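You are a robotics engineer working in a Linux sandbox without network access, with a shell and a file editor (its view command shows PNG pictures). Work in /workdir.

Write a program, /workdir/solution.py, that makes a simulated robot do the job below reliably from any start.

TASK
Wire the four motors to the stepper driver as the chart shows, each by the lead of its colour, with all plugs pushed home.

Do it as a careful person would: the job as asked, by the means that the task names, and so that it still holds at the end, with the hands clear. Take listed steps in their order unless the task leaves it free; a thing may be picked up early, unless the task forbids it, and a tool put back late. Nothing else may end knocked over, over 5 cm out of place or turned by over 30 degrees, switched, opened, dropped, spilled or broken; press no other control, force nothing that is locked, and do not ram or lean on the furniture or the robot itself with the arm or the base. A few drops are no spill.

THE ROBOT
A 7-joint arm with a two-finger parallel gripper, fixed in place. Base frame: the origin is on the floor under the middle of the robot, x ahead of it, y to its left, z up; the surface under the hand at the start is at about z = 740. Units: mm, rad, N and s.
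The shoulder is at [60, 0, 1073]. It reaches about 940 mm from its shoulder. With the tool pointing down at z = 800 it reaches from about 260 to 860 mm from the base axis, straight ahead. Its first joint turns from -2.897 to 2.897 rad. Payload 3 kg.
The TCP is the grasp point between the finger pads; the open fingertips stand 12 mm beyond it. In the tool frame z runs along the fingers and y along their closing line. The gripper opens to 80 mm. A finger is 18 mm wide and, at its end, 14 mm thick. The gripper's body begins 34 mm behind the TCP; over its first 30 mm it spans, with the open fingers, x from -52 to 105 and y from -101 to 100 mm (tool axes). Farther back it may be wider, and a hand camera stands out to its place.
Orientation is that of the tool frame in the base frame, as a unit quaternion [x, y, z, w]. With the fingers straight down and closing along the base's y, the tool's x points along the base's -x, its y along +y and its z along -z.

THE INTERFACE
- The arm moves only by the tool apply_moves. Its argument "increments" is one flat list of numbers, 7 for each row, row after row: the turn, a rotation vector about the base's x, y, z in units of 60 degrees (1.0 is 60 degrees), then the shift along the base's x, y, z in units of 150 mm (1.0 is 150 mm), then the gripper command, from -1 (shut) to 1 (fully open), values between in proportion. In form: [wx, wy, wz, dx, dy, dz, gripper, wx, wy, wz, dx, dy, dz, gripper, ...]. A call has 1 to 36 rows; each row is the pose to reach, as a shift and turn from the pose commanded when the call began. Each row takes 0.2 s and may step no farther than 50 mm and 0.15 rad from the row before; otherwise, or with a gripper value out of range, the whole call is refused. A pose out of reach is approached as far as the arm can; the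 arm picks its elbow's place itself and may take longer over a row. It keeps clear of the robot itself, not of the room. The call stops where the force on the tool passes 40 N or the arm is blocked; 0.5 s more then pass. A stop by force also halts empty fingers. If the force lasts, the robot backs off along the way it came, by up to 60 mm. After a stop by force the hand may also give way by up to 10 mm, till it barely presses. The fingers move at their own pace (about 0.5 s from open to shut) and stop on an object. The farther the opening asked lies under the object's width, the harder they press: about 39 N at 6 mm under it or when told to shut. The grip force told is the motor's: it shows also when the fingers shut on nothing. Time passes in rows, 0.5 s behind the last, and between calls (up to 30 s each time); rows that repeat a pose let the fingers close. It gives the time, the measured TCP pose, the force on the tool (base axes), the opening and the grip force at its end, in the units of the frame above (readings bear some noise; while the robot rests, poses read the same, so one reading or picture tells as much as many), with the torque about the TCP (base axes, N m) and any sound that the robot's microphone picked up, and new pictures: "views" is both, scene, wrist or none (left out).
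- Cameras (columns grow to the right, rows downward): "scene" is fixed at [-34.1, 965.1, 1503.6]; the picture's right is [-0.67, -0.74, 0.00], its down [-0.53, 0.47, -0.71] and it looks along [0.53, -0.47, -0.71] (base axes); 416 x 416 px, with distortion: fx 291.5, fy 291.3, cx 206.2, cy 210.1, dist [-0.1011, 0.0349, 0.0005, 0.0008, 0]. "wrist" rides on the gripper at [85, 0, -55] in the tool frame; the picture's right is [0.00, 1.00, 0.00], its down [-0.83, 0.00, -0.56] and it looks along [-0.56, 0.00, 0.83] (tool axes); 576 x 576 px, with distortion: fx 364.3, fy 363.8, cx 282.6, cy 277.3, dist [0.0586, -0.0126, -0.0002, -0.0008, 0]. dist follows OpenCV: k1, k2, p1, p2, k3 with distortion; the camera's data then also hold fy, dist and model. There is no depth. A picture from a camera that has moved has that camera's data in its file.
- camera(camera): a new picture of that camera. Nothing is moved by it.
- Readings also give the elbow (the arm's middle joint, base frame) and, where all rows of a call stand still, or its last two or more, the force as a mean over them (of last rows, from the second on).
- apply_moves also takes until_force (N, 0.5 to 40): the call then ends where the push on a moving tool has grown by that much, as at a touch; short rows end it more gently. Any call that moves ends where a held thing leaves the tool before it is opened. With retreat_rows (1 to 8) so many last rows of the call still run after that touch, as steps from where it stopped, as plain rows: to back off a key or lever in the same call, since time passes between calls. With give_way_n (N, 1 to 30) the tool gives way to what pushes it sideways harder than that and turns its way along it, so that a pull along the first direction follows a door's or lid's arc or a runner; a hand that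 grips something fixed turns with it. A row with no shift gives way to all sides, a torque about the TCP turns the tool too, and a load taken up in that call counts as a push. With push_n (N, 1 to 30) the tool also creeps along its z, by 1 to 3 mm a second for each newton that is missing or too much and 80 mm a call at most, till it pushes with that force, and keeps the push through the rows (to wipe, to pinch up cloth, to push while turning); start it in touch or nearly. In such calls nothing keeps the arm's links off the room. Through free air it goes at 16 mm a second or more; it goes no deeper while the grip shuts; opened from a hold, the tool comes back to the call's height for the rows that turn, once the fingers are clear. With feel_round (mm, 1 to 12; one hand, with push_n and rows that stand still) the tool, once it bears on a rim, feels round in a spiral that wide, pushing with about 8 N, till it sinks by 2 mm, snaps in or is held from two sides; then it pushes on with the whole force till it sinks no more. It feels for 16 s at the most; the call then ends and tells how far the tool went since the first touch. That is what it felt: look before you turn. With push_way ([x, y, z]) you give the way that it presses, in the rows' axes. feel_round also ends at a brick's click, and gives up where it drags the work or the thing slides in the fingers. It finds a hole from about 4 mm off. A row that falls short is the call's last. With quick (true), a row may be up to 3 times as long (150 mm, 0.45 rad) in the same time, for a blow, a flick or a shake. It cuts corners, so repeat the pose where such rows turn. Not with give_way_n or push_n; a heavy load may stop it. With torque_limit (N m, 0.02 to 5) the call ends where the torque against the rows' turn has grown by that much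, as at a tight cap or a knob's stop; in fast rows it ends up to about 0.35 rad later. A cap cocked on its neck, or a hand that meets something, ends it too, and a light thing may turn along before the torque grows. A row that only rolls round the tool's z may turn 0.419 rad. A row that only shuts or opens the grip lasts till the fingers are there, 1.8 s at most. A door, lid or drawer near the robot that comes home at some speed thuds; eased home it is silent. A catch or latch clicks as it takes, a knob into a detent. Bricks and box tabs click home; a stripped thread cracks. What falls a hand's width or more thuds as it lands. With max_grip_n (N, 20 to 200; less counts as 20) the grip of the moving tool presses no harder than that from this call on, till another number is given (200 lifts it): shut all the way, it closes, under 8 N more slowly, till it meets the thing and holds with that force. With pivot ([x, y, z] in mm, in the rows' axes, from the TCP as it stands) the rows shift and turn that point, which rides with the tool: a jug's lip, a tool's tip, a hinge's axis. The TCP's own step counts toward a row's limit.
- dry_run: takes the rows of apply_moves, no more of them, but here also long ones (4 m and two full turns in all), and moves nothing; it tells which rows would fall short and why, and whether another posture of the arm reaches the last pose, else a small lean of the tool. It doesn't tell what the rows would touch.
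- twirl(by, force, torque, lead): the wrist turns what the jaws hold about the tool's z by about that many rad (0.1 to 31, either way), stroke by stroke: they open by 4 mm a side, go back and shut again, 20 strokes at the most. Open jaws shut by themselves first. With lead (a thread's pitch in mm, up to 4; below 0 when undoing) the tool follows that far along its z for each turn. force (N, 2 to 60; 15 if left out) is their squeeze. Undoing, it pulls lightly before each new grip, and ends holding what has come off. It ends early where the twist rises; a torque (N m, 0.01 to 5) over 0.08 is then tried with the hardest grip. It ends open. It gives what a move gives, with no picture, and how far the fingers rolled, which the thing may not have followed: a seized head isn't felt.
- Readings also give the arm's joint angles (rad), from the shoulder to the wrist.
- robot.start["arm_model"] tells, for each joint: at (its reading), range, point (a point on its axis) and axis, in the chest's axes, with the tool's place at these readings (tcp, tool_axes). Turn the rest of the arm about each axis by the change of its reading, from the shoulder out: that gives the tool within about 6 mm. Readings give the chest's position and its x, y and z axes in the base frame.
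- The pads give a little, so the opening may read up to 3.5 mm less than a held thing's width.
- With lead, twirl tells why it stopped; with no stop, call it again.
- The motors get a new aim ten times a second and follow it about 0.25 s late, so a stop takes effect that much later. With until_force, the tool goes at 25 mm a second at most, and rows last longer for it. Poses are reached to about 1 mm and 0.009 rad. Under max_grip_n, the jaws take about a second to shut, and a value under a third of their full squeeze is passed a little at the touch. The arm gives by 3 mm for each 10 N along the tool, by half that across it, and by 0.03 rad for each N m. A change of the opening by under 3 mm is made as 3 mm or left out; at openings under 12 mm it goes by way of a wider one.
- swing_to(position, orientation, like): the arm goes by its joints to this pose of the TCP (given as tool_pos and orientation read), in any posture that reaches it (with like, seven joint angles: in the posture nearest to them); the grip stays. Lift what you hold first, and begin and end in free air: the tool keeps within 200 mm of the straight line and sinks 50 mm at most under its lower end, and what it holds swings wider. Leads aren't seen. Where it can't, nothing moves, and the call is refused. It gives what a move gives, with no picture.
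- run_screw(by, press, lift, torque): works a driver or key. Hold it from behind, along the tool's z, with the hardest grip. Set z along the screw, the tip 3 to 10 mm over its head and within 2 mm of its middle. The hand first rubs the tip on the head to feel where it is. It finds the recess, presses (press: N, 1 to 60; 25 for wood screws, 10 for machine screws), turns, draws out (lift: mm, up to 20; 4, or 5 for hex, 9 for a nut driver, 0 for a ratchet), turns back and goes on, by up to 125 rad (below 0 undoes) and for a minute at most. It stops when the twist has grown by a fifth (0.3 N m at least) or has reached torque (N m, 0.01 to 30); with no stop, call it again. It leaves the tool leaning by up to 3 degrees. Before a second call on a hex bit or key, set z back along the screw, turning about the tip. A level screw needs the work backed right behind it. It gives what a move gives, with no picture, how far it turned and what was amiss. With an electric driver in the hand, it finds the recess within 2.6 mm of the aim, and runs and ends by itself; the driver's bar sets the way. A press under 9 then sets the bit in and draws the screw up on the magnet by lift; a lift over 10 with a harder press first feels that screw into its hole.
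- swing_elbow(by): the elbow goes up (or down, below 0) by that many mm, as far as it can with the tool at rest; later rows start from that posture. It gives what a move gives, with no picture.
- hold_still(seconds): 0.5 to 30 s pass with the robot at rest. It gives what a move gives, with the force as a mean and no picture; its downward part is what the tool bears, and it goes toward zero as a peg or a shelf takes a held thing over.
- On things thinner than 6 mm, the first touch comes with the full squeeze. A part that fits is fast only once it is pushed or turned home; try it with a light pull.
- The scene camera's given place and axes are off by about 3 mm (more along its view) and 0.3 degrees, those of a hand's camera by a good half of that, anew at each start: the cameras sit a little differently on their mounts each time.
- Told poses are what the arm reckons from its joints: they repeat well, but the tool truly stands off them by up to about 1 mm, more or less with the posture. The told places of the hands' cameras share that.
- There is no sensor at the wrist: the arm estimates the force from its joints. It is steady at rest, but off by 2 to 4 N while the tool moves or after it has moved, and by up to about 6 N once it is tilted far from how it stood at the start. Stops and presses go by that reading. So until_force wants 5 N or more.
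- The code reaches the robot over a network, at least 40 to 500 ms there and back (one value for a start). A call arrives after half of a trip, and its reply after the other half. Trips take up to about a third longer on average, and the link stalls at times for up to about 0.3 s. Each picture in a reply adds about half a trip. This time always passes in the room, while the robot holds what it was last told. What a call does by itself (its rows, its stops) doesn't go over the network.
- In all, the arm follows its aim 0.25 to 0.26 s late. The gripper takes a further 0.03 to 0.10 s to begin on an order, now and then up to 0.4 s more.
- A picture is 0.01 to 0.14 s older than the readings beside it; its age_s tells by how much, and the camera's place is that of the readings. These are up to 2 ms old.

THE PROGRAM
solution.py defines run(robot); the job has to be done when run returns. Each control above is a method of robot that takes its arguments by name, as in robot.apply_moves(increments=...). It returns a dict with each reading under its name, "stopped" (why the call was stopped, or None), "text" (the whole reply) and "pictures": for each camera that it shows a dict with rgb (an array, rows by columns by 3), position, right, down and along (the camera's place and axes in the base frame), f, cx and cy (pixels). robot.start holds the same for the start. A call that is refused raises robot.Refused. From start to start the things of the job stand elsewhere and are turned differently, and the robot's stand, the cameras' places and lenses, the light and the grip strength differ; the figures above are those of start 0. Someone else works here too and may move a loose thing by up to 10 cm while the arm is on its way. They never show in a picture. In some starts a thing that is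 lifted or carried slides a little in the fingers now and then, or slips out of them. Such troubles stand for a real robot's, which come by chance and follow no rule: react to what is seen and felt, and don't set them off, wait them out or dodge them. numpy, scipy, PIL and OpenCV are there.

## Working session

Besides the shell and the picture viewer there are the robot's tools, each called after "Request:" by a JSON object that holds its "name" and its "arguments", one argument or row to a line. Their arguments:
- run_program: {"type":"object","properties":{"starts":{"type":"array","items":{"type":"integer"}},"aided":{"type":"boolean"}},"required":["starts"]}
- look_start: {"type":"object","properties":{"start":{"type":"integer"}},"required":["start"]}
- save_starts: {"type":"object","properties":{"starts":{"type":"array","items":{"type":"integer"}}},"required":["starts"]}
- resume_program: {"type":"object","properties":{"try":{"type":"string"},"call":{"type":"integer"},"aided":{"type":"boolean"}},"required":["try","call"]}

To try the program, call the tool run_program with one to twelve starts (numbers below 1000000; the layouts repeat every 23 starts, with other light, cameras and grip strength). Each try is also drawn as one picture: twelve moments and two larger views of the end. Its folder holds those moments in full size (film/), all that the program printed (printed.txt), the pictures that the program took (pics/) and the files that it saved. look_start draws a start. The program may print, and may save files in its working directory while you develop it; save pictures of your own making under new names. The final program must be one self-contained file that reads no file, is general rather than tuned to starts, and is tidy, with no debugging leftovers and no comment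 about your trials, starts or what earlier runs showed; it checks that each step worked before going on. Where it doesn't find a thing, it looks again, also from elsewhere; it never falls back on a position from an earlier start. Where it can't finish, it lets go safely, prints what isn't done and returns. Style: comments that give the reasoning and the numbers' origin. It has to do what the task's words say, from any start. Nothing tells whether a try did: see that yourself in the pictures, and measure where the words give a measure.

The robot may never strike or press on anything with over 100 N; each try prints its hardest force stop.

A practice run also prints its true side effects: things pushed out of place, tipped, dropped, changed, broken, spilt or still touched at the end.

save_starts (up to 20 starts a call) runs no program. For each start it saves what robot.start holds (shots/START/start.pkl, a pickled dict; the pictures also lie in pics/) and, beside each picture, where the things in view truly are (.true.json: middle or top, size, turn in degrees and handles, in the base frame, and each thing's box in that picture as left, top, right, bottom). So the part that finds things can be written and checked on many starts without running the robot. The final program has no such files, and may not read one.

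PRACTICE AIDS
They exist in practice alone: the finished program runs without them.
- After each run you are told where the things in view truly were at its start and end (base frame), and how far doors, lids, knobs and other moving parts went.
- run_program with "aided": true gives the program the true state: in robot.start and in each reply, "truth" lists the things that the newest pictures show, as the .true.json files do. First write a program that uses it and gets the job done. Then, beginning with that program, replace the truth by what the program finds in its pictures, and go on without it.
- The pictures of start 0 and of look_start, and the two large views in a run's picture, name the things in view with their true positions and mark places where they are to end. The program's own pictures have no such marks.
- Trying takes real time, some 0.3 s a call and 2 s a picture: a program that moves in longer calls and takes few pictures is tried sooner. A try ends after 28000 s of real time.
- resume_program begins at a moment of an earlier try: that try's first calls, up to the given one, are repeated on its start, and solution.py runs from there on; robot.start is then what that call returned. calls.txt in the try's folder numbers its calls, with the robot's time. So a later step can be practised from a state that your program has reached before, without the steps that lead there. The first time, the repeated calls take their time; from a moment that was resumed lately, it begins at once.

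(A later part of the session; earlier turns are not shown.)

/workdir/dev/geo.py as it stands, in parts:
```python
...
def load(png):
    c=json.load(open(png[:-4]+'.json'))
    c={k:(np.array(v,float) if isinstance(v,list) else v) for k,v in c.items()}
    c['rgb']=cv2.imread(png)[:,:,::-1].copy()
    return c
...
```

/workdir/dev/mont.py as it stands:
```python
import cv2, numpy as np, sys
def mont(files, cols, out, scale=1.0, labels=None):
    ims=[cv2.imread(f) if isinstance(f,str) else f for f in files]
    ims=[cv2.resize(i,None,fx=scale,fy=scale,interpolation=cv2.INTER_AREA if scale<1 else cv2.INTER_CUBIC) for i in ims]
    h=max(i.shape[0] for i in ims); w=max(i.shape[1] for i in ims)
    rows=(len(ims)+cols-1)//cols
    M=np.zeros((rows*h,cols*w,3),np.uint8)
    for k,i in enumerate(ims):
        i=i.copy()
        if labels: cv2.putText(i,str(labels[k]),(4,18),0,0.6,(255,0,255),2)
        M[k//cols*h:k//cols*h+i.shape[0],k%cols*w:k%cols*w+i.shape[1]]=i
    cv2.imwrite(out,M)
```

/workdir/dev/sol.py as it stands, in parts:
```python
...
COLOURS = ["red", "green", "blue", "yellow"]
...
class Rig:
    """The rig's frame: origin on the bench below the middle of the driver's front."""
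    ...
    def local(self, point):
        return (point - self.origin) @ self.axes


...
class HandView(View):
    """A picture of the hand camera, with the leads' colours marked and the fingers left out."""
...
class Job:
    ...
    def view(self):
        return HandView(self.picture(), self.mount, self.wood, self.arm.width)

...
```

```bash
cd /workdir; cat > dev/tops.py <<'E'
import sys,glob; sys.path.insert(0,'dev')
from mont import mont
import numpy as np
run=sys.argv[1]; starts=sys.argv[2].split(','); sc=float(sys.argv[3]) if len(sys.argv)>3 else 0.7
rows=[sorted(glob.glob(f'runs/{run}_start{s}/top*.png')) for s in starts]
n=max(map(len,rows)); fs=[];lab=[]
for s,r in zip(starts,rows):
    fs+=r+[np.zeros((200,460,3),np.uint8)]*(n-len(r)); lab+=[s]+['']*(n-1)
mont(fs,n,'dev/a.png',sc,lab)
E
python dev/tops.py 010 0,2,5,6,9,13,15,16,19,21,22 0.7; grep -v -e hover -e mouth runs/010_start14/log.txt | awk '$1>40' | cut -c1-130
```

```text
  41.4   carried 14.4 [0.10 0.40 -0.70] None
  42.8   hold [-0.19 0.46 0.20] 0.73 0.88
  46.2   enter None 8.04 [0.07 -3.89 -0.90] [-0.68 4.96 -0.12]
  48.6   push -5 -1.34 [1.02 -12.0 0.50] snap None
  52.9   seated? driver X 0.51 1.00
  57.6 ret0 [-0.40 0.74 1.12]
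  58.9 ret 1 0.26 [-0.73 5.15 1.12] 
  60.1 ret 2 0.05 [-1.03 8.11 1.13] 
  61.3 ret 3 -1.43 [-0.89 9.41 0.78] 
  62.5 ret 4 -2.42 [-0.65 9.76 0.38] 
  63.7 ret 5 -2.42 [-0.57 9.74 0.33] 
  64.9 ret 6 -3.48 [0.38 9.55 0.40] 
  66.8 ret 7 -6.31 [0.02 1.97 -0.41] 
  68.0 ret 8 -6.74 [-0.11 3.84 -1.21] 
  69.2 ret 9 -9.42 [0.12 1.97 -0.79] pop
  70.5 ret 10 -9.63 [0.59 0.77 -1.13] 
  71.7 ret 11 -10.9 [0.38 1.03 -0.87] 
  73.6 ret 12 -11.8 [0.40 0.97 -0.27] 
  78.0   carried 14.4 [0.30 1.90 -0.60] None
  85.4 loose green 1 [[[173 -73.0] -18.0 1.00] [[104 -50.0] -18.0 1.00]]
  89.8   inspect [103 -52.6 6.99] -18.3 rise -0.68 roll -0.04 score 1.00 1
  93.6   inspect [103 -52.5 6.86] -18.4 rise -0.93 roll 0.30 score 1.00 1
  93.6    nose 6 [0.90 0.20 0.51 0.84]
  93.6    nose 4 [0.04 0.06 0.09 0.02]
  93.6   grasps flat 1.96 [[body 0.00 2 30 0.00] [body 0.50 2 22 0.00]]
 101.6   shut body width 14.4 23.7 [-0.44 0.33 0.09]
 101.6   hold [0.80 -0.12 0.00] -0.31 0.74
 105.1   carried 14.4 [1.50 0.20 0.50] None
 113.1 loose green 1 [[[171 -77.0] -6.00 1.00] [[89.0 -95.0] 0.00 0.99]]
 117.3   inspect [87.9 -95.7 7.25] 0.71 rise -0.85 roll 0.48 score 1.00 1
 121.1   inspect [87.9 -95.5 6.69] 0.67 rise -0.86 roll 0.23 score 1.00 1
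 121.1    nose 6 [1.01 0.46 0.53 0.70]
 121.1    nose 4 [0.01 0.05 0.08 0.03]
 121.1   grasps flat 2.32 [[body 0.00 2 30 0.00] [body 0.50 2 22 0.00]]
 129.1   shut body width 14.4 23.0 [-0.05 -0.11 0.09]
 129.1   hold [1.29 -0.03 0.18] 0.89 0.84
 131.4   carried 14.4 [1.00 0.50 0.20] None
 139.2 loose green 1 [[[171 -77.0] -6.00 1.00] [[72.0 -97.0] 12.0 0.99]]
 143.4   inspect [72.1 -97.0 6.98] 8.50 rise -1.06 roll 0.31 score 1.00 1
 147.1   inspect [72.1 -96.9 7.11] 8.50 rise -1.31 roll -0.37 score 1.00 1
 147.1    nose 6 [0.90 0.39 0.62 0.73]
 147.1    nose 4 [0.01 0.05 0.06 0.01]
 147.1   grasps flat 2.43 [[body 0.00 2.11 30 0.00] [body 0.50 2.11 22 0.00]]
 155.2   shut body width 14.4 22.5 [0.01 0.42 0.08]
 155.2   hold [0.65 0.04 -0.03] -0.17 0.88
 157.9   carried 14.4 [1.10 0.40 0.10] None
 165.7 loose green 1 [[[61.0 -102] 12.0 0.99] [[171 -77.0] -6.00 0.99]]
 169.9   inspect [60.1 -101 7.12] 11.2 rise -1.02 roll -0.32 score 1.00 1
 173.6   inspect [60.0 -101 7.48] 11.3 rise -1.10 roll -0.09 score 1.00 1
 173.6    nose 6 [0.91 0.28 0.66 0.80]
 173.6    nose 4 [0.03 0.05 0.08 0.01]
 173.6   grasps flat 2.23 [[body 0.00 2.48 30 0.00] [body 0.50 2.48 22 0.00]]
 181.5   shut body width 14.4 22.9 [-0.34 -0.31 -0.19]
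 181.5   hold [0.58 0.14 -0.46] 0.47 0.78
 184.0   carried 14.4 [-0.40 1.80 -0.10] None
```

View /workdir/dev/a.png

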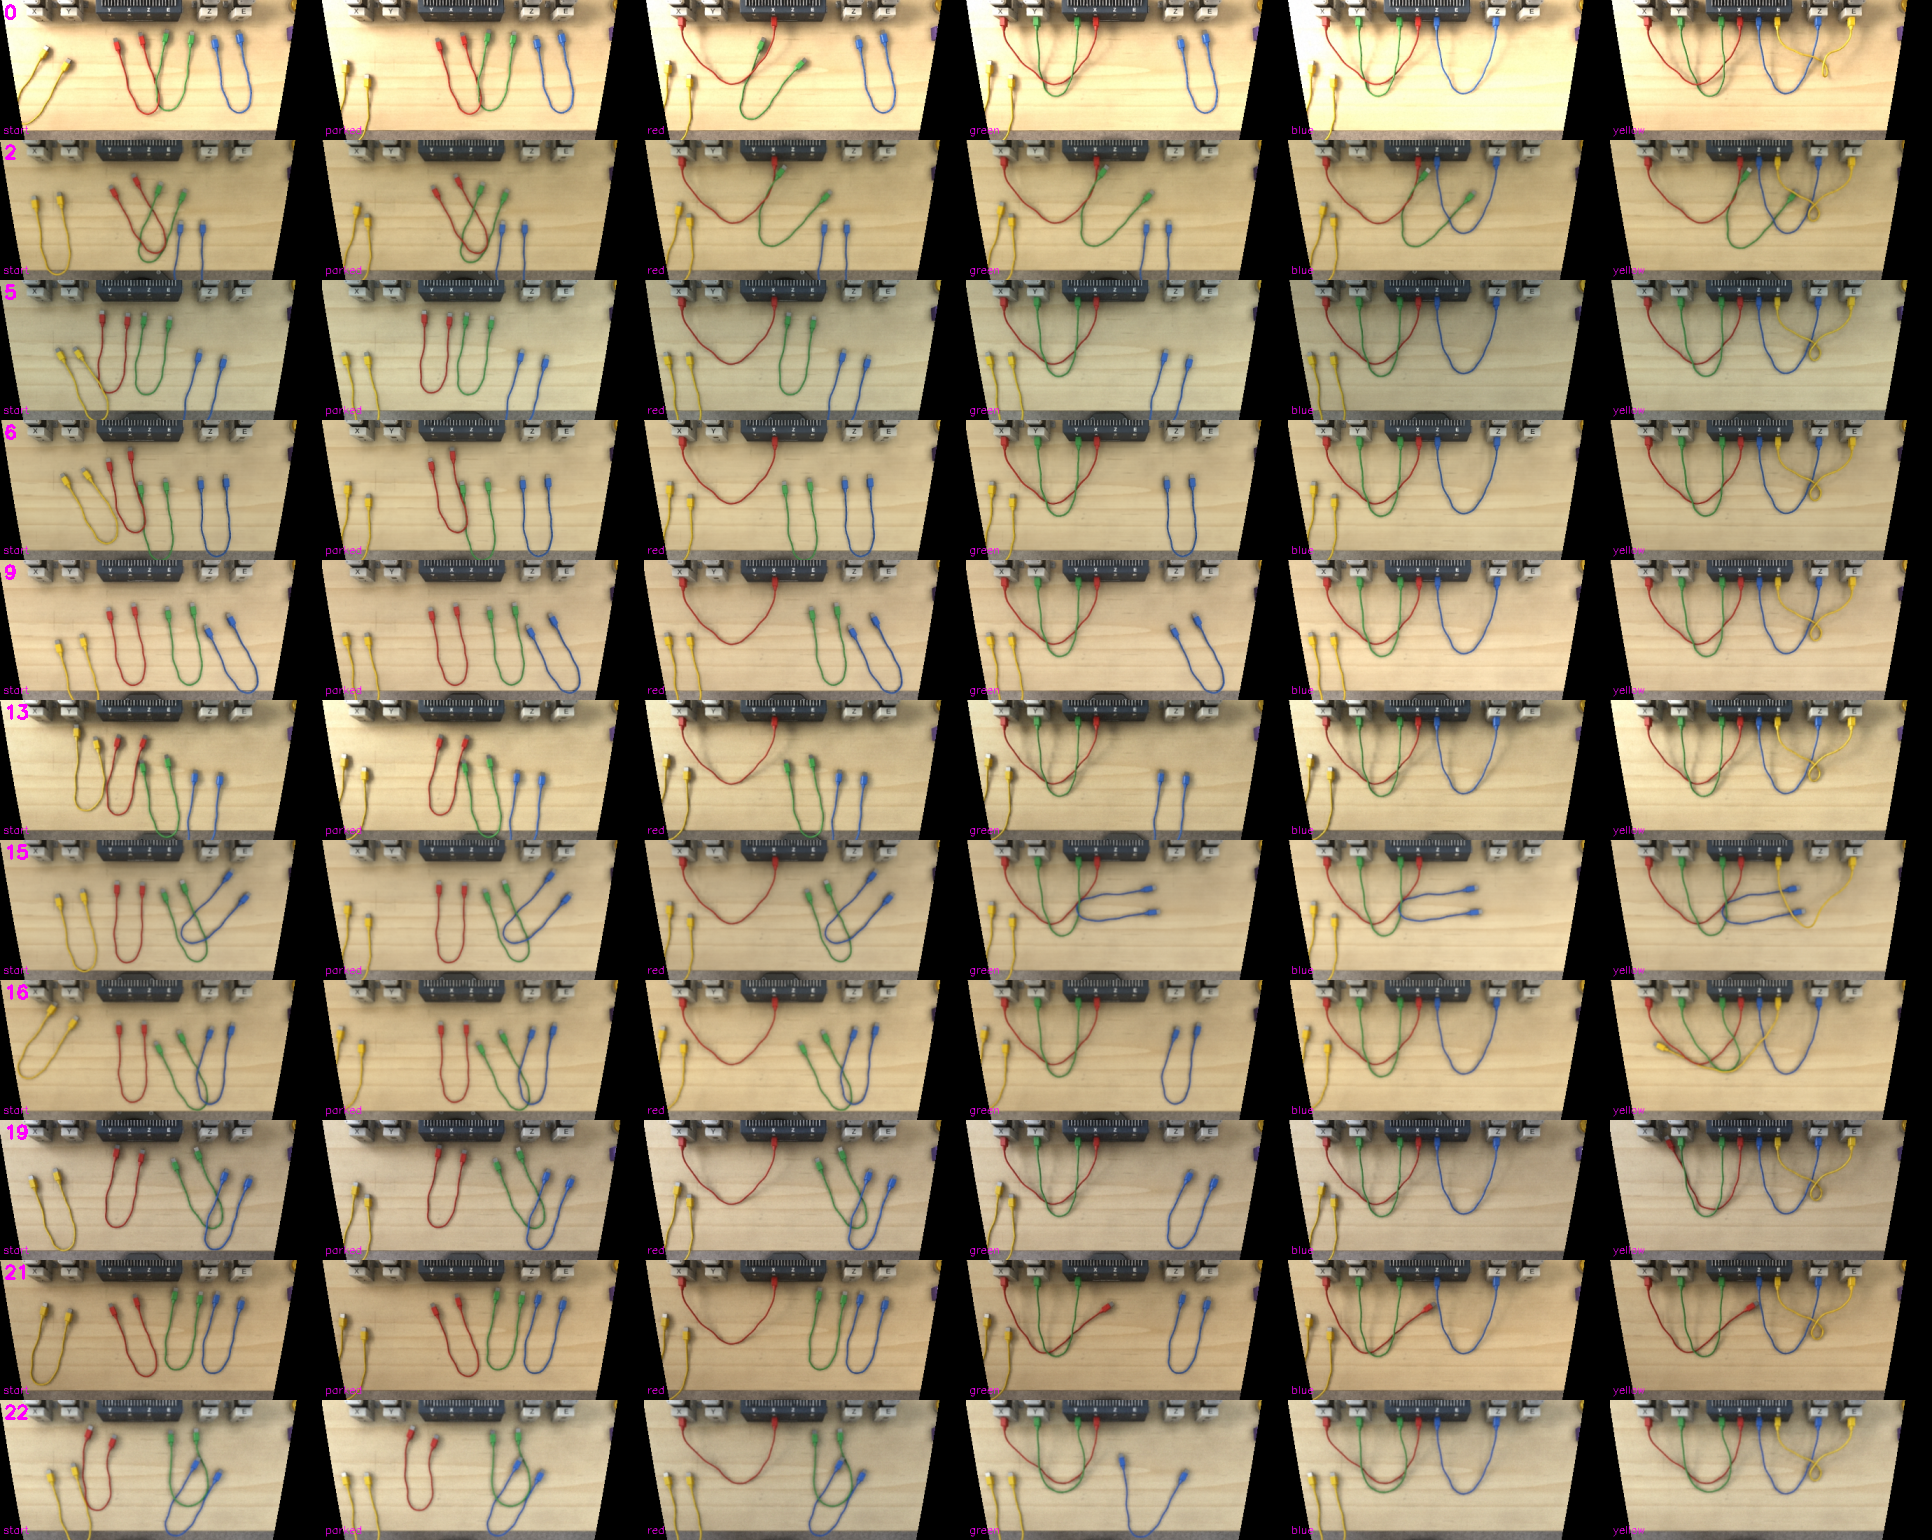

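```bash
cd /workdir; f(){ grep -v -e hover -e mouth -e nose -e enter runs/010_start$1/log.txt | awk -v a=$2 -v b=$3 '$1>a && $1<b' | cut -c1-150; }; echo 2; f 2 150 190; echo 15; f 15 225 262; echo 16; f 16 340 420; echo 19; f 19 340 450;
```

```text
2
 154.2 loose green 1 [[[-15.0 -32.0] -36.0 1.00] [[118 -103] -42.0 1.00]]
 158.8   inspect [-9.70 -41.4 30.3] -35.1 rise -1.03 roll 9.09 score 0.91 9
 158.8   grasps flat 2.47 [[cable 11.6 0.80 22 22.7] [cable 12.1 0.80 22 0.99]]
 168.6   shut cable width 0.00 20.3 [-0.18 -0.04 -0.40]
 173.2 loose green 1 [[[-15.0 -29.0] -30.0 1.00] [[118 -102] -42.0 1.00]]
 177.4   inspect [-9.87 -39.2 27.1] -35.3 rise 1.31 roll 9.31 score 0.14 9
 181.9 loose green 1 [[[-14.0 -31.0] -36.0 1.00] [[118 -102] -42.0 1.00]]
 186.5   inspect [-9.30 -39.4 26.8] -35.6 rise 0.76 roll 7.23 score 0.14 9
15
 227.9   shut body width 14.4 22.6 [0.29 -0.47 -0.11]
 227.9   hold [4.14 0.69 -0.15] 0.02 0.77
 232.7   carried 14.4 [0.00 0.10 -0.50] None
 234.1   hold [0.35 0.03 -0.41] 1.08 0.90
 240.4   push -5 -1.88 [0.11 -15.6 0.00] snap None
 244.8   seated? driver Y 0.28 1.00
 253.4 loose blue 1 [[[116 -80.0] -78.0 0.97] [[129 -147] -84.0 0.97]]
 259.3   inspect [117 -79.7 7.61] -79.2 rise -2.04 roll 2.22 score 0.73 1
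 259.3   grasps flat 2.15 [[cable 81.1 0.80 22 24.9] [cable 112 0.80 22 26.6]]
16
 341.3   push -5 -1.71 [-0.12 -13.2 2.10] snap None
 345.8   seated? driver Z 0.28 1.00
 349.3 loose blue 1 [[[256 -81.0] -42.0 0.96]]
 354.3   inspect [255 -81.4 6.51] -45.7 rise 0.02 roll -7.82 score 0.71 1
 354.3   grasps flat 1.80 [[body 0.00 2 30 0.00] [body 0.50 2 22 0.00]]
 362.8   shut body width 14.2 33.6 [-0.33 -0.08 -0.01]
 362.8   hold [2.54 0.25 0.02] -0.42 0.80
 366.7   carried 14.2 [0.60 0.10 1.10] None
 368.2   hold [0.06 -0.32 -0.17] 0.95 0.90
 374.7   push -5 -2.76 [-2.51 -9.36 0.61] snap None
 379.2   seated? motor Z -0.90 1.00
 386.7 loose yellow 1 [[[-288 -136] 0.00 0.99] [[-350 -94.0] -6.00 0.98]]
 391.2   inspect [-288 -134 6.20] -1.56 rise -0.94 roll 0.25 score 1.00 1
 391.2   grasps flat 2.10 [[body 0.00 2 30 0.00] [body 0.50 2 22 0.00]]
 400.5   shut body width 14.2 33.9 [0.20 -0.32 -0.21]
 400.5   hold [0.92 0.17 0.62] 0.06 0.85
 406.0   carried 14.2 [-0.30 1.30 0.60] None
 407.5   hold [1.06 0.31 -0.09] 0.24 0.92
 413.7   push -5 -2.17 [-3.94 -10.1 3.40] snap None
 418.2   seated? driver E 0.44 1.00
19
 340.3 loose yellow 1 [[[-304 -142] -12.0 0.99] [[-269 -175] 6.00 0.98]]
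 345.4   inspect [-268 -175 6.60] 2.61 rise -0.50 roll -1.70 score 0.98 1
 345.4   grasps flat 1.51 [[body 0.00 2 30 0.00] [body 0.50 2 22 0.00]]
 354.5   shut body width 14.3 34.0 [-0.45 0.43 -0.01]
 354.5   hold [1.94 0.55 -0.00] 3.05 0.85
 360.5   carried 14.0 [-3.50 -1.10 2.50] None
 362.2   hold [1.02 -0.04 0.06] 2.88 0.92
 369.2   push -5 -2.58 [-1.89 -13.4 3.46] snap None
 374.7   seated? driver E -0.30 1.00
 379.7 loose yellow 1 [[[-232 -159] 78.0 1.00]]
 385.9   inspect [-233 -158 8.68] 75.6 rise -5.58 roll 1.56 score 1.00 1
 385.9   grasps flat 1.91 [[cable 14.1 0.80 22 24.8] [body 14.5 3.68 30 22.9]]
 395.6   shut cable width 3.40 34.1 [-0.14 0.30 -0.50]
 407.4 loose yellow 1 [[[-179 -172] 72.0 0.99]]
 413.6   inspect [-180 -171 7.83] 69.4 rise -6.42 roll 0.10 score 1.00 1
 413.6   grasps flat 2.04 [[body 1.50 6 22 0.00] [body 3.00 6 27 11.5]]
 423.1   shut body width 14.0 33.9 [0.61 0.47 -0.02]
 423.1   hold [1.38 0.56 0.23] 1.04 0.56
 429.6   carried 14.3 [-2.60 1.80 2.80] None
 431.4   hold [1.11 -0.01 -0.66] 1.73 0.85
 438.4   push -5 -2.43 [-3.62 -12.4 5.11] snap None
 443.3   seated? motor E -0.42 1.00
```

```bash
cd /workdir; f(){ grep -v -e hover -e mouth -e nose -e enter runs/010_start$1/log.txt | awk -v a=$2 -v b=$3 '$1>a && $1<b' | cut -c1-150; }; echo 21; f 21 160 300; grep -c SLID runs/010_*/log.txt; grep -h -A0 "carried [0-9]\.\|carried -" runs/010_*/log.txt
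```

```text
21
 170.4 loose green 1 [[[170 -51.0] -12.0 1.00] [[98.0 -42.0] -12.0 1.00]]
 175.4   inspect [97.1 -42.8 6.39] -9.53 rise 0.53 roll 0.89 score 1.00 1
 175.4   grasps flat 1.65 [[body 0.00 2 30 0.00] [body 0.50 2 22 0.00]]
 184.2   shut body width 14.0 43.0 [-0.20 -0.10 0.59]
 184.2   hold [1.21 0.01 0.28] 0.82 0.79
 190.2   carried 14.0 [-0.50 -0.90 -0.90] None
 191.8   hold [0.42 0.25 -0.10] -0.24 0.81
 198.5   push -5 -1.53 [-0.06 -14.6 2.06] snap None
 203.2   seated? motor Y -0.66 1.00
 207.5 loose green 1 [[[99.0 -79.0] -60.0 1.00]]
 213.2   inspect [98.1 -78.5 6.16] -60.2 rise -0.55 roll 0.42 score 1.00 1
 213.2   grasps flat 1.88 [[body 4.00 2 30 22.9] [body 5.00 6 30 22.9]]
 222.3   shut body width 14.0 42.9 [-0.23 -0.01 -0.21]
 222.3   hold [5.13 0.24 0.33] 0.95 0.80
 226.4   carried 14.0 [-1.40 -1.10 -0.20] None
 228.0   hold [0.72 -0.15 -0.60] 1.70 0.77
 234.4   push -5 3.38 [0.12 -29.4 1.95]  None
 236.2   push -9 1.58 [1.04 -34.5 3.79]  None
 241.3   carried 14.0 [-0.30 0.00 -0.30] None
 249.6 loose green 1 [[[-68.0 -94.0] -24.0 1.00]]
 254.3   inspect [-68.6 -95.4 6.63] -24.4 rise -4.02 roll -1.53 score 0.98 1
 254.3   grasps flat 2.47 [[cable 12.0 0.80 22 -24.8] [cable 13.7 0.80 22 -26.5]]
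 263.1   shut cable width 3.40 43.1 [0.29 -0.00 -0.30]
 272.7 loose green 1 [[[-87.0 -133] -30.0 1.00]]
 277.5   inspect [-86.8 -134 7.75] -29.4 rise -5.12 roll 0.15 score 1.00 1
 277.5   grasps flat 2.35 [[body 1.00 6 30 0.00] [body 1.50 6 22 0.00]]
 286.0   shut body width 14.0 43.3 [0.36 -0.07 -0.49]
 286.0   hold [1.28 0.08 -0.54] 1.01 0.82
 289.5   carried 14.0 [0.00 -0.30 -0.80] None
 291.0   hold [0.64 0.05 -0.24] 0.90 0.91
 297.5   push -5 -1.69 [0.16 -13.2 1.05] snap None
runs/010_start0/log.txt:0
runs/010_start13/log.txt:0
runs/010_start14/log.txt:0
runs/010_start15/log.txt:0
runs/010_start16/log.txt:1
runs/010_start19/log.txt:0
runs/010_start2/log.txt:0
runs/010_start21/log.txt:0
runs/010_start22/log.txt:1
runs/010_start5/log.txt:0
runs/010_start6/log.txt:1
runs/010_start9/log.txt:0
 329.2   carried 0.00 [0.30 -0.10 -1.50] stopped in row 3: the held thing left the tool; the commanded pose is now the measured one
```

```bash
cd /workdir; cat > dev/pics.py <<'E'
"""pics.py run start t0 t1 [cols scale]: wrist pictures taken between two times (times come from the log's PIC lines or by order)"""
import sys,glob,json,re; sys.path.insert(0,'dev')
from mont import mont
run=f'runs/{sys.argv[1]}_start{sys.argv[2]}'; t0,t1=map(float,sys.argv[3:5])
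fs=sorted(glob.glob(run+'/pics/*_wrist.png'))[1:]
import os
if os.path.exists(run+'/pictimes.txt'):
    ts=[float(l) for l in open(run+'/pictimes.txt')]
else:
    T=float(open(run+'/calls.txt').read().split('\n')[-2].split()[1]); N=int(os.path.basename(fs[-1])[:3]); ts=[int(os.path.basename(f)[:3])*T/N for f in fs]
sel=[(f,t) for f,t in zip(fs,ts) if t0<=t<=t1]
print(len(fs),len(ts),len(sel))
mont([f for f,t in sel],int(sys.argv[5]) if len(sys.argv)>5 else 5,sys.argv[7] if len(sys.argv)>7 else 'dev/a.png',float(sys.argv[6]) if len(sys.argv)>6 else 0.55,['%.0f %s'%(t,f[-13:-10]) for f,t in sel])
E
python dev/pics.py 010 21 208 268 5 0.55; python dev/pics.py 010 19 345 440 6 0.5 dev/b.png
```

```text
94 94 10
88 88 19
```

View /workdir/dev/a.png

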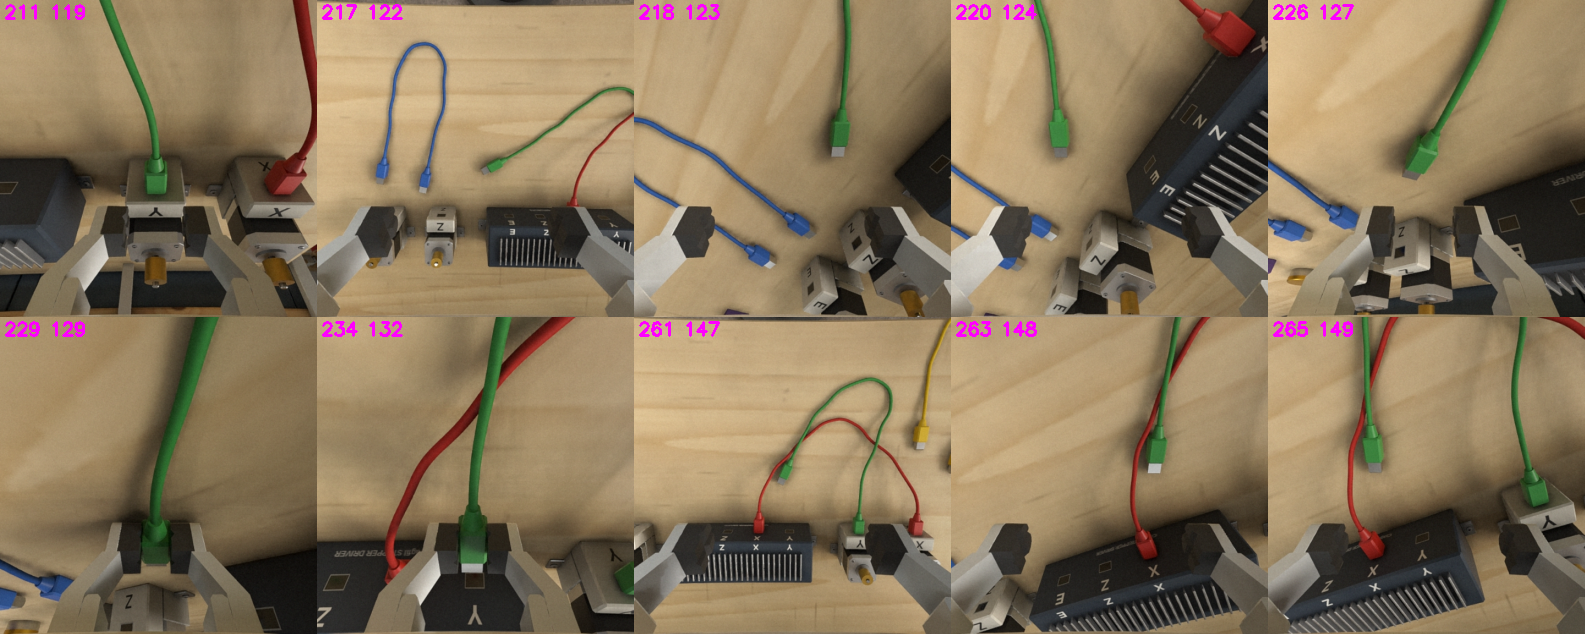

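View /workdir/dev/b.png

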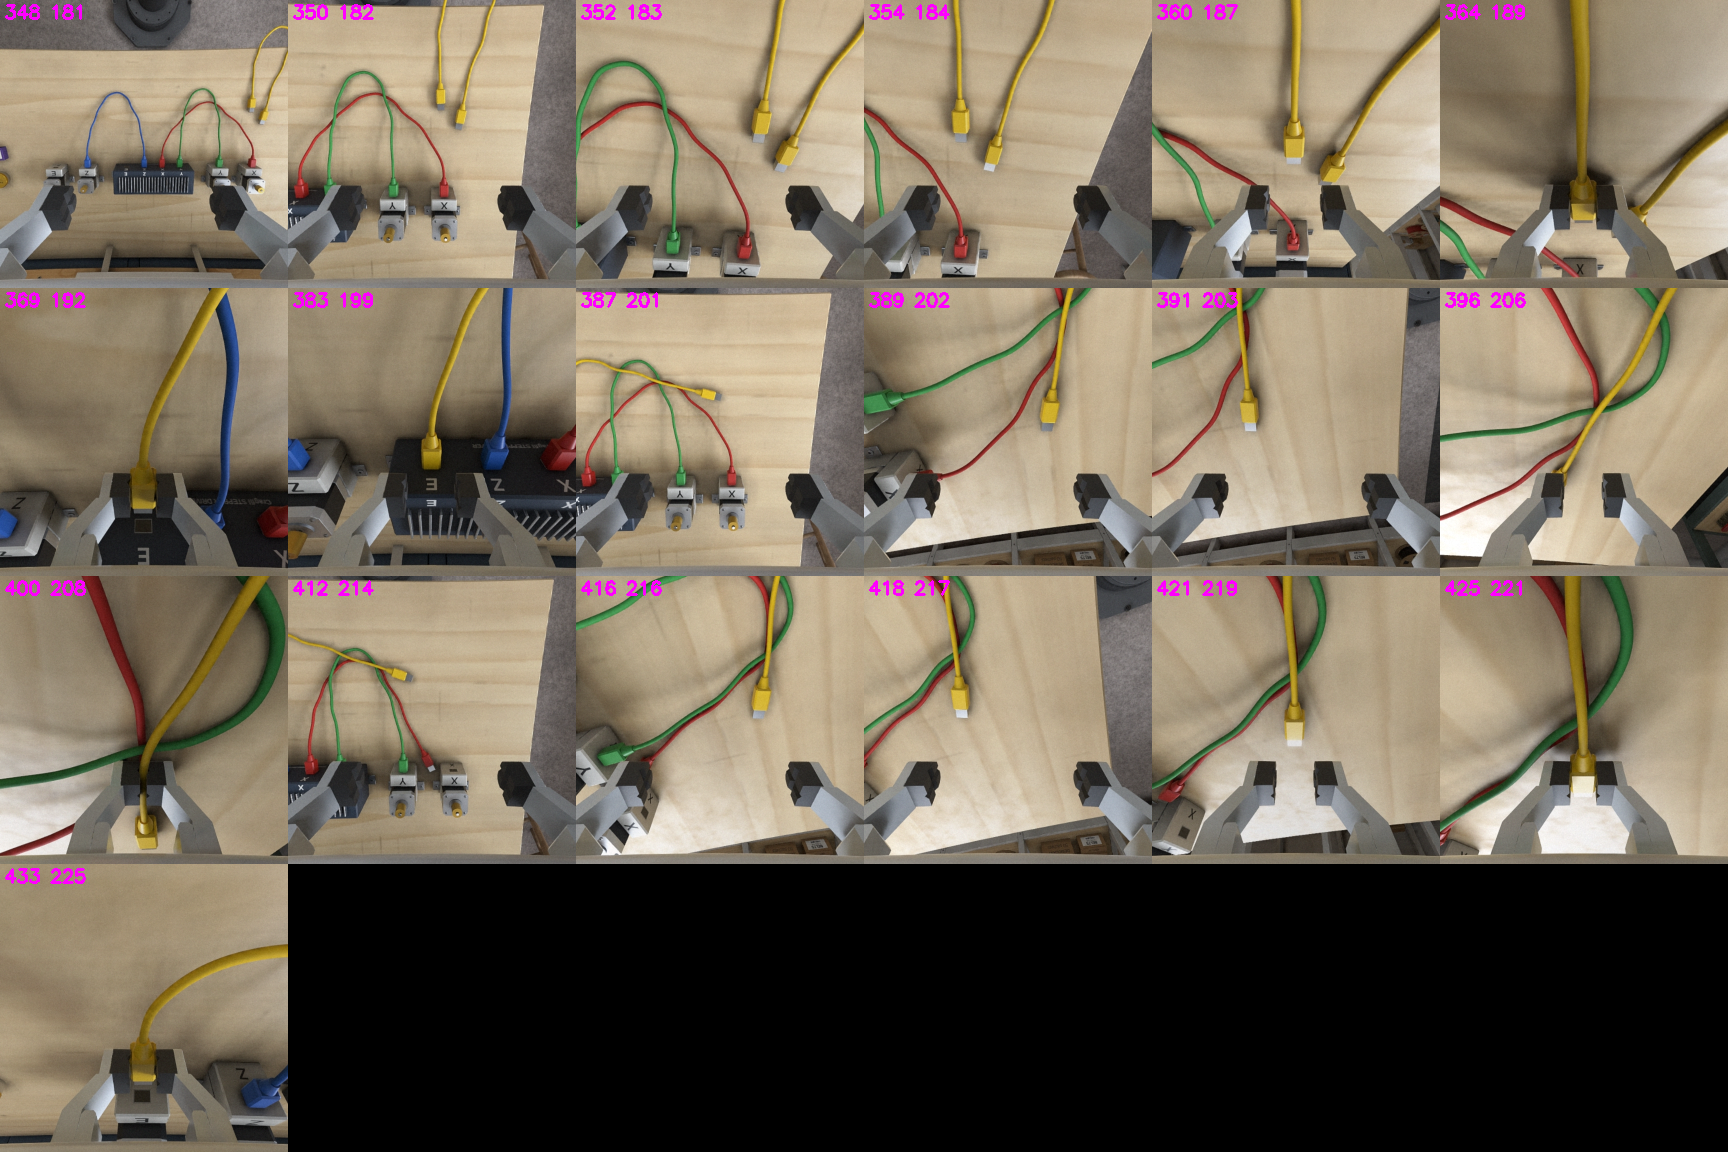

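```bash
cd /workdir; cat > dev/t_slid.py <<'E'
import sys,time,pickle,glob,json; sys.path.insert(0,'dev')
from sol import *; import geo
def extent(view,colour):
    # rows in which the colour fills the gap between the pads
    x=view.centre[0]; share=view.shares[250:470,int(x)-45:int(x)+46,colour]
    width=(share>0.35).sum(1); full=np.percentile(width,80)
    rows=np.flatnonzero(width>0.78*full)
    return rows[0]+250,rows[-1]+250,full
for run in sorted(glob.glob('runs/010_start*'))+['runs/009_start17']:
    o,y,m,wood=pickle.load(open(run+'/keep.pkl','rb'))['cal']; rig=Rig(o,y)
    fs=sorted(glob.glob(run+'/pics/*wrist.json')); P=[rig.local(np.array(json.load(open(f))['position'])) for f in fs]
    out=[]
    for k in range(1,len(fs)):
        if 60<P[k][2]<90 and abs(P[k][1]+160)<15 and P[k-1][2]<70:
            vs=[HandView(geo.load(fs[j][:-4]+'png'),m,wood,14) for j in (k-1,k)]
            c=np.argmax(vs[0].shares[360:430,265:300].sum((0,1)))
            a,b=extent(vs[0],c),extent(vs[1],c)
            out.append('%s%s %d/%d'%(COLOURS[c][0],fs[k][-14:-11] if max(abs(b[0]-a[0]),abs(b[1]-a[1]))>3 else '',b[0]-a[0],b[1]-a[1]))
    print(run[9:],' '.join(out))
E
python dev/t_slid.py; for s in 0 5 6 9 13 22 21 15 2; do grep "loose yellow" runs/010_start$s/log.txt | tail -1 | cut -c1-80; done
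```

```text
start0 r 1/0 r 1/2 g 1/1 g159 1/4 b 3/2 b 2/2 y 0/1 y266 1/31
start13 r 1/1 r 0/2 g 0/2 g 1/3 b 2/3 b 3/3 y 2/1 y210 2/32
start14 r 0/2
start15 r 1/0 r 0/2 g 0/3 g 0/1 y198 1/31 y217 0/29
start16 r 1/-1 r118 -2/5 g 1/2 g 1/3 b181 -26/-15 b 1/3 b 1/2 y 2/1
start19 r -1/-1 r 0/2 g -2/2 g 2/2 b 2/2 b172 2/4 y -2/2 y225 107/34
start2 r046 -5/1 r 0/-1 b 1/3 b -2/2 y 1/1 y220 1/31
start21 r 2/1 r 0/1 g 1/-1 g132 -7/1 g 1/3 b 3/2 b 2/2 y 0/2 y251 2/33
start22 r 1/1 r 0/1 g110 -5/-7 g 1/2 g -1/3 b 2/3 b 1/2 y 1/1 y233 2/31
start5 r 0/0 r 0/1 g 0/0 g -1/2 b 0/2 b 1/2 y 0/1 y211 0/29
start6 r 1/0 r 0/-1 g 0/1 g 0/1 b151 -10/0 b 0/1 b 2/1 y 2/1 y228 0/28
start9 r 1/0 r -2/1 g -1/0 g 0/3 b 1/2 b 2/1 y -1/0 y206 0/29
start17 r 3/-1 r 2/2 g083 4/2 g 2/3 b126 -18/-11 b 1/3 b 2/2 y 0/1
 425.5 loose yellow 1 [[[-130 -202] 90.0 1.00]]
 321.9 loose yellow 1 [[[-216 -184] 66.0 0.99]]
 352.6 loose yellow 1 [[[-231 -159] 78.0 1.00]]
 318.1 loose yellow 1 [[[-214 -185] 66.0 0.99]]
 328.7 loose yellow 1 [[[-256 -144] 66.0 0.99]]
 349.8 loose yellow 1 [[[-239 -174] 78.0 0.98]]
 421.1 loose yellow 1 [[[-218 -203] 78.0 1.00]]
 386.3 loose yellow 1 [[[-257 -155] 72.0 0.99]]
 363.8 loose yellow 1 [[[-245 -149] 72.0 0.98]]
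```

```bash
cd /workdir && wc -l src/*.py && cat src/a_head.py src/b_view.py src/c_arm.py
```

```text
   68 src/a_head.py
   41 src/b_view.py
   63 src/c_arm.py
   59 src/d_rig.py
  114 src/e_sock.py
  226 src/f_plug.py
  128 src/g_grasp.py
  376 src/h_job.py
 1075 total
import cv2
import numpy as np
from scipy.optimize import least_squares
from scipy.spatial.transform import Rotation

UP = np.array([0.0, 0.0, 1.0])
BENCH_Z = 740.0                      # from the robot's description

# The rig (two motors, the driver, two motors, screwed down in one row) in its own frame:
# u to the right along the row, v from the common front plane to the back, h above the bench.
# Sizes are measured on the parts; where the rig stands is always taken from pictures.
SOCKET_U = np.array([-275.0, -185.0, -75.0, -25.0, 25.0, 75.0, 185.0, 275.0])
SOCKET_NAMES = ["motor X", "motor Y", "driver Y", "driver X", "driver Z", "driver E", "motor Z", "motor E"]
SOCKET_H = 32.0
MOTOR_U = SOCKET_U[[0, 1, 6, 7]]
COLOURS = ["red", "green", "blue", "yellow"]
CABLE_LENGTH = 410.0                 # between a lead's two plugs

GRIP_PITCH = 12.0                    # degrees; leaning back so, the palm stays off the driver's top edge
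GRIP_BACK = 4.5                      # TCP behind the body's middle: the fingers end 5 mm before the socket
CARRY_H = 62.0                       # TCP height at which a held plug passes over the plugged cables
TRAVEL_H = 110.0                     # TCP height that clears the whole rig (the motor shafts end at 86)


def unit(a):
    return a / np.linalg.norm(a, axis=-1, keepdims=True)


def turn(rotvec):
    return Rotation.from_rotvec(rotvec).as_matrix()


def heading(yaw):
    return np.array([np.cos(yaw), np.sin(yaw), 0.0])


def wrap(angle):
    return (angle + np.pi) % (2 * np.pi) - np.pi


def grid(*axes):
    return np.stack(np.meshgrid(*axes, indexing="ij"), -1).reshape(-1, len(axes)).astype(float)


def sample(image, pixels):
    """Bilinear look-up of an image at pixel places of any shape."""
    flat = np.asarray(pixels, np.float32).reshape(-1, 2)
    count = len(flat)
    flat = np.pad(flat, ((0, -count % 1024), (0, 0))).reshape(-1, 1024, 2)
    out = cv2.remap(image, flat, None, cv2.INTER_LINEAR, borderMode=cv2.BORDER_REPLICATE)
    return out.reshape((-1,) + image.shape[2:])[:count].reshape(pixels.shape[:-1] + image.shape[2:])


class Rig:
    """The rig's frame: origin on the bench below the middle of the driver's front."""

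    def __init__(self, origin, yaw):
        self.origin, self.yaw = np.array(origin, float), yaw
        self.v = heading(yaw)
        self.u = np.cross(self.v, UP)
        self.axes = np.stack([self.u, self.v, UP], 1)

    def world(self, uvh):
        return self.origin + np.asarray(uvh, float) @ self.axes.T

    def local(self, point):
        return (point - self.origin) @ self.axes


class View:
    """One picture with its camera's geometry."""

    def __init__(self, picture, mount=None):
        self.rgb = np.asarray(picture["rgb"], np.float32)
        self.size = self.rgb.shape[1::-1]
        self.told_position = np.array(picture["position"], float)
        a, _, b = np.linalg.svd(np.array([picture["right"], picture["down"], picture["along"]], float))
        self.told_axes = a @ b
        self.focal = np.array([picture["f"], picture.get("fy", picture["f"])])
        self.centre = np.array([picture["cx"], picture["cy"]])
        self.dist = np.array(picture.get("dist", np.zeros(5)), float)
        self.remount(np.zeros(6) if mount is None else mount)

    def remount(self, mount):
        """Correct the told camera by a shift (mm) and a turn (rad), both in its own axes."""
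        self.position = self.told_position + mount[:3] @ self.told_axes
        self.axes = turn(mount[3:]) @ self.told_axes

    def project(self, points):
        q = (points - self.position) @ self.axes.T
        depth = np.maximum(q[..., 2], 1e-3)
        x, y = q[..., 0] / depth, q[..., 1] / depth
        k1, k2, p1, p2, k3 = self.dist
        r2 = np.minimum(x * x + y * y, 2.0)      # the lens model only holds within the picture
        gain = 1 + r2 * (k1 + r2 * (k2 + r2 * k3))
        bent = np.stack([x * gain + 2 * p1 * x * y + p2 * (r2 + 2 * x * x),
                         y * gain + p1 * (r2 + 2 * y * y) + 2 * p2 * x * y], -1)
        return np.clip(bent * self.focal + self.centre, -1e4, 1e4)

    def inside(self, pixels, margin=2):
        return np.all((pixels > margin) & (pixels < np.array(self.size) - 1 - margin), -1)

    def on_plane(self, pixels, point, normal):
        """Where the rays through these pixels meet a plane."""
        matrix = np.array([[self.focal[0], 0, self.centre[0]], [0, self.focal[1], self.centre[1]], [0, 0, 1]])
        flat = cv2.undistortPoints(np.asarray(pixels, float).reshape(-1, 1, 2), matrix, self.dist).reshape(-1, 2)
        rays = np.c_[flat, np.ones(len(flat))] @ self.axes
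        return self.position + rays * ((point - self.position) @ normal / (rays @ normal))[:, None]


def tool_axes(yaw, pitch=0.0, roll=0.0):
    """Tool orientation with the camera behind the fingers, looking along yaw.

    pitch (degrees) leans the fingertips forward, roll (degrees) turns the hand about the heading.
    """
    ahead = heading(yaw)
    left = np.cross(UP, ahead)
    z = -UP * np.cos(np.radians(pitch)) + ahead * np.sin(np.radians(pitch))
    return turn(ahead * np.radians(roll)) @ np.stack([np.cross(left, z), left, z], 1)


class Arm:
    """Moves to absolute poses. The robot's rows count from the last commanded pose, so that is tracked."""

    def __init__(self, robot):
        self.robot, self.reply, self.opening = robot, robot.start, 80.0
        self.heard, self.stopped = "", None
        self.anchor()

    @property
    def position(self):
        return np.array(self.reply["tool_pos"], float)

    @property
    def axes(self):
        return Rotation.from_quat(self.reply["orientation"]).as_matrix()

    @property
    def force(self):
        return np.array(self.reply.get("mean force", self.reply["force"]), float)

    @property
    def width(self):
        return self.reply["grip_width"]

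    def anchor(self):
        """In free air, and after a stop, the tool stands where it was told."""
        self.aim, self.aim_axes = self.position, self.axes

    def move(self, position=None, axes=None, opening=None, step=40.0, rest=1, pressing=False, **options):
        """Go straight to a pose, step mm a row, and rest there for some rows. False if stopped on the way."""
        position = self.aim if position is None else np.asarray(position, float)
        axes = self.aim_axes if axes is None else axes
        self.opening = self.opening if opening is None else opening
        self.heard = ""
        while True:
            shift = position - self.aim
            spin = Rotation.from_matrix(axes @ self.aim_axes.T).as_rotvec()
            count = int(np.ceil(max(np.linalg.norm(shift) / step, np.linalg.norm(spin) / 0.13, 1e-6)))
            last = count + rest <= 36
            shares = np.minimum(np.arange(1, count + rest + 1 if last else 31) / count, 1.0)
            rows = [np.r_[share * spin / (np.pi / 3), share * shift / 150, self.opening / 40 - 1] for share in shares]
            extra = {key: value for key, value in options.items() if last or key != "views"}
            self.reply = self.robot.apply_moves(increments=np.ravel(rows).tolist(), **extra)
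            self.heard += str(self.reply.get("heard", ""))
            self.aim, self.aim_axes = self.aim + shares[-1] * shift, turn(shares[-1] * spin) @ self.aim_axes
            self.stopped = self.reply["stopped"]
            if self.stopped or (last and not pressing):
                self.anchor()
            if self.stopped or last:
                return not self.stopped
```

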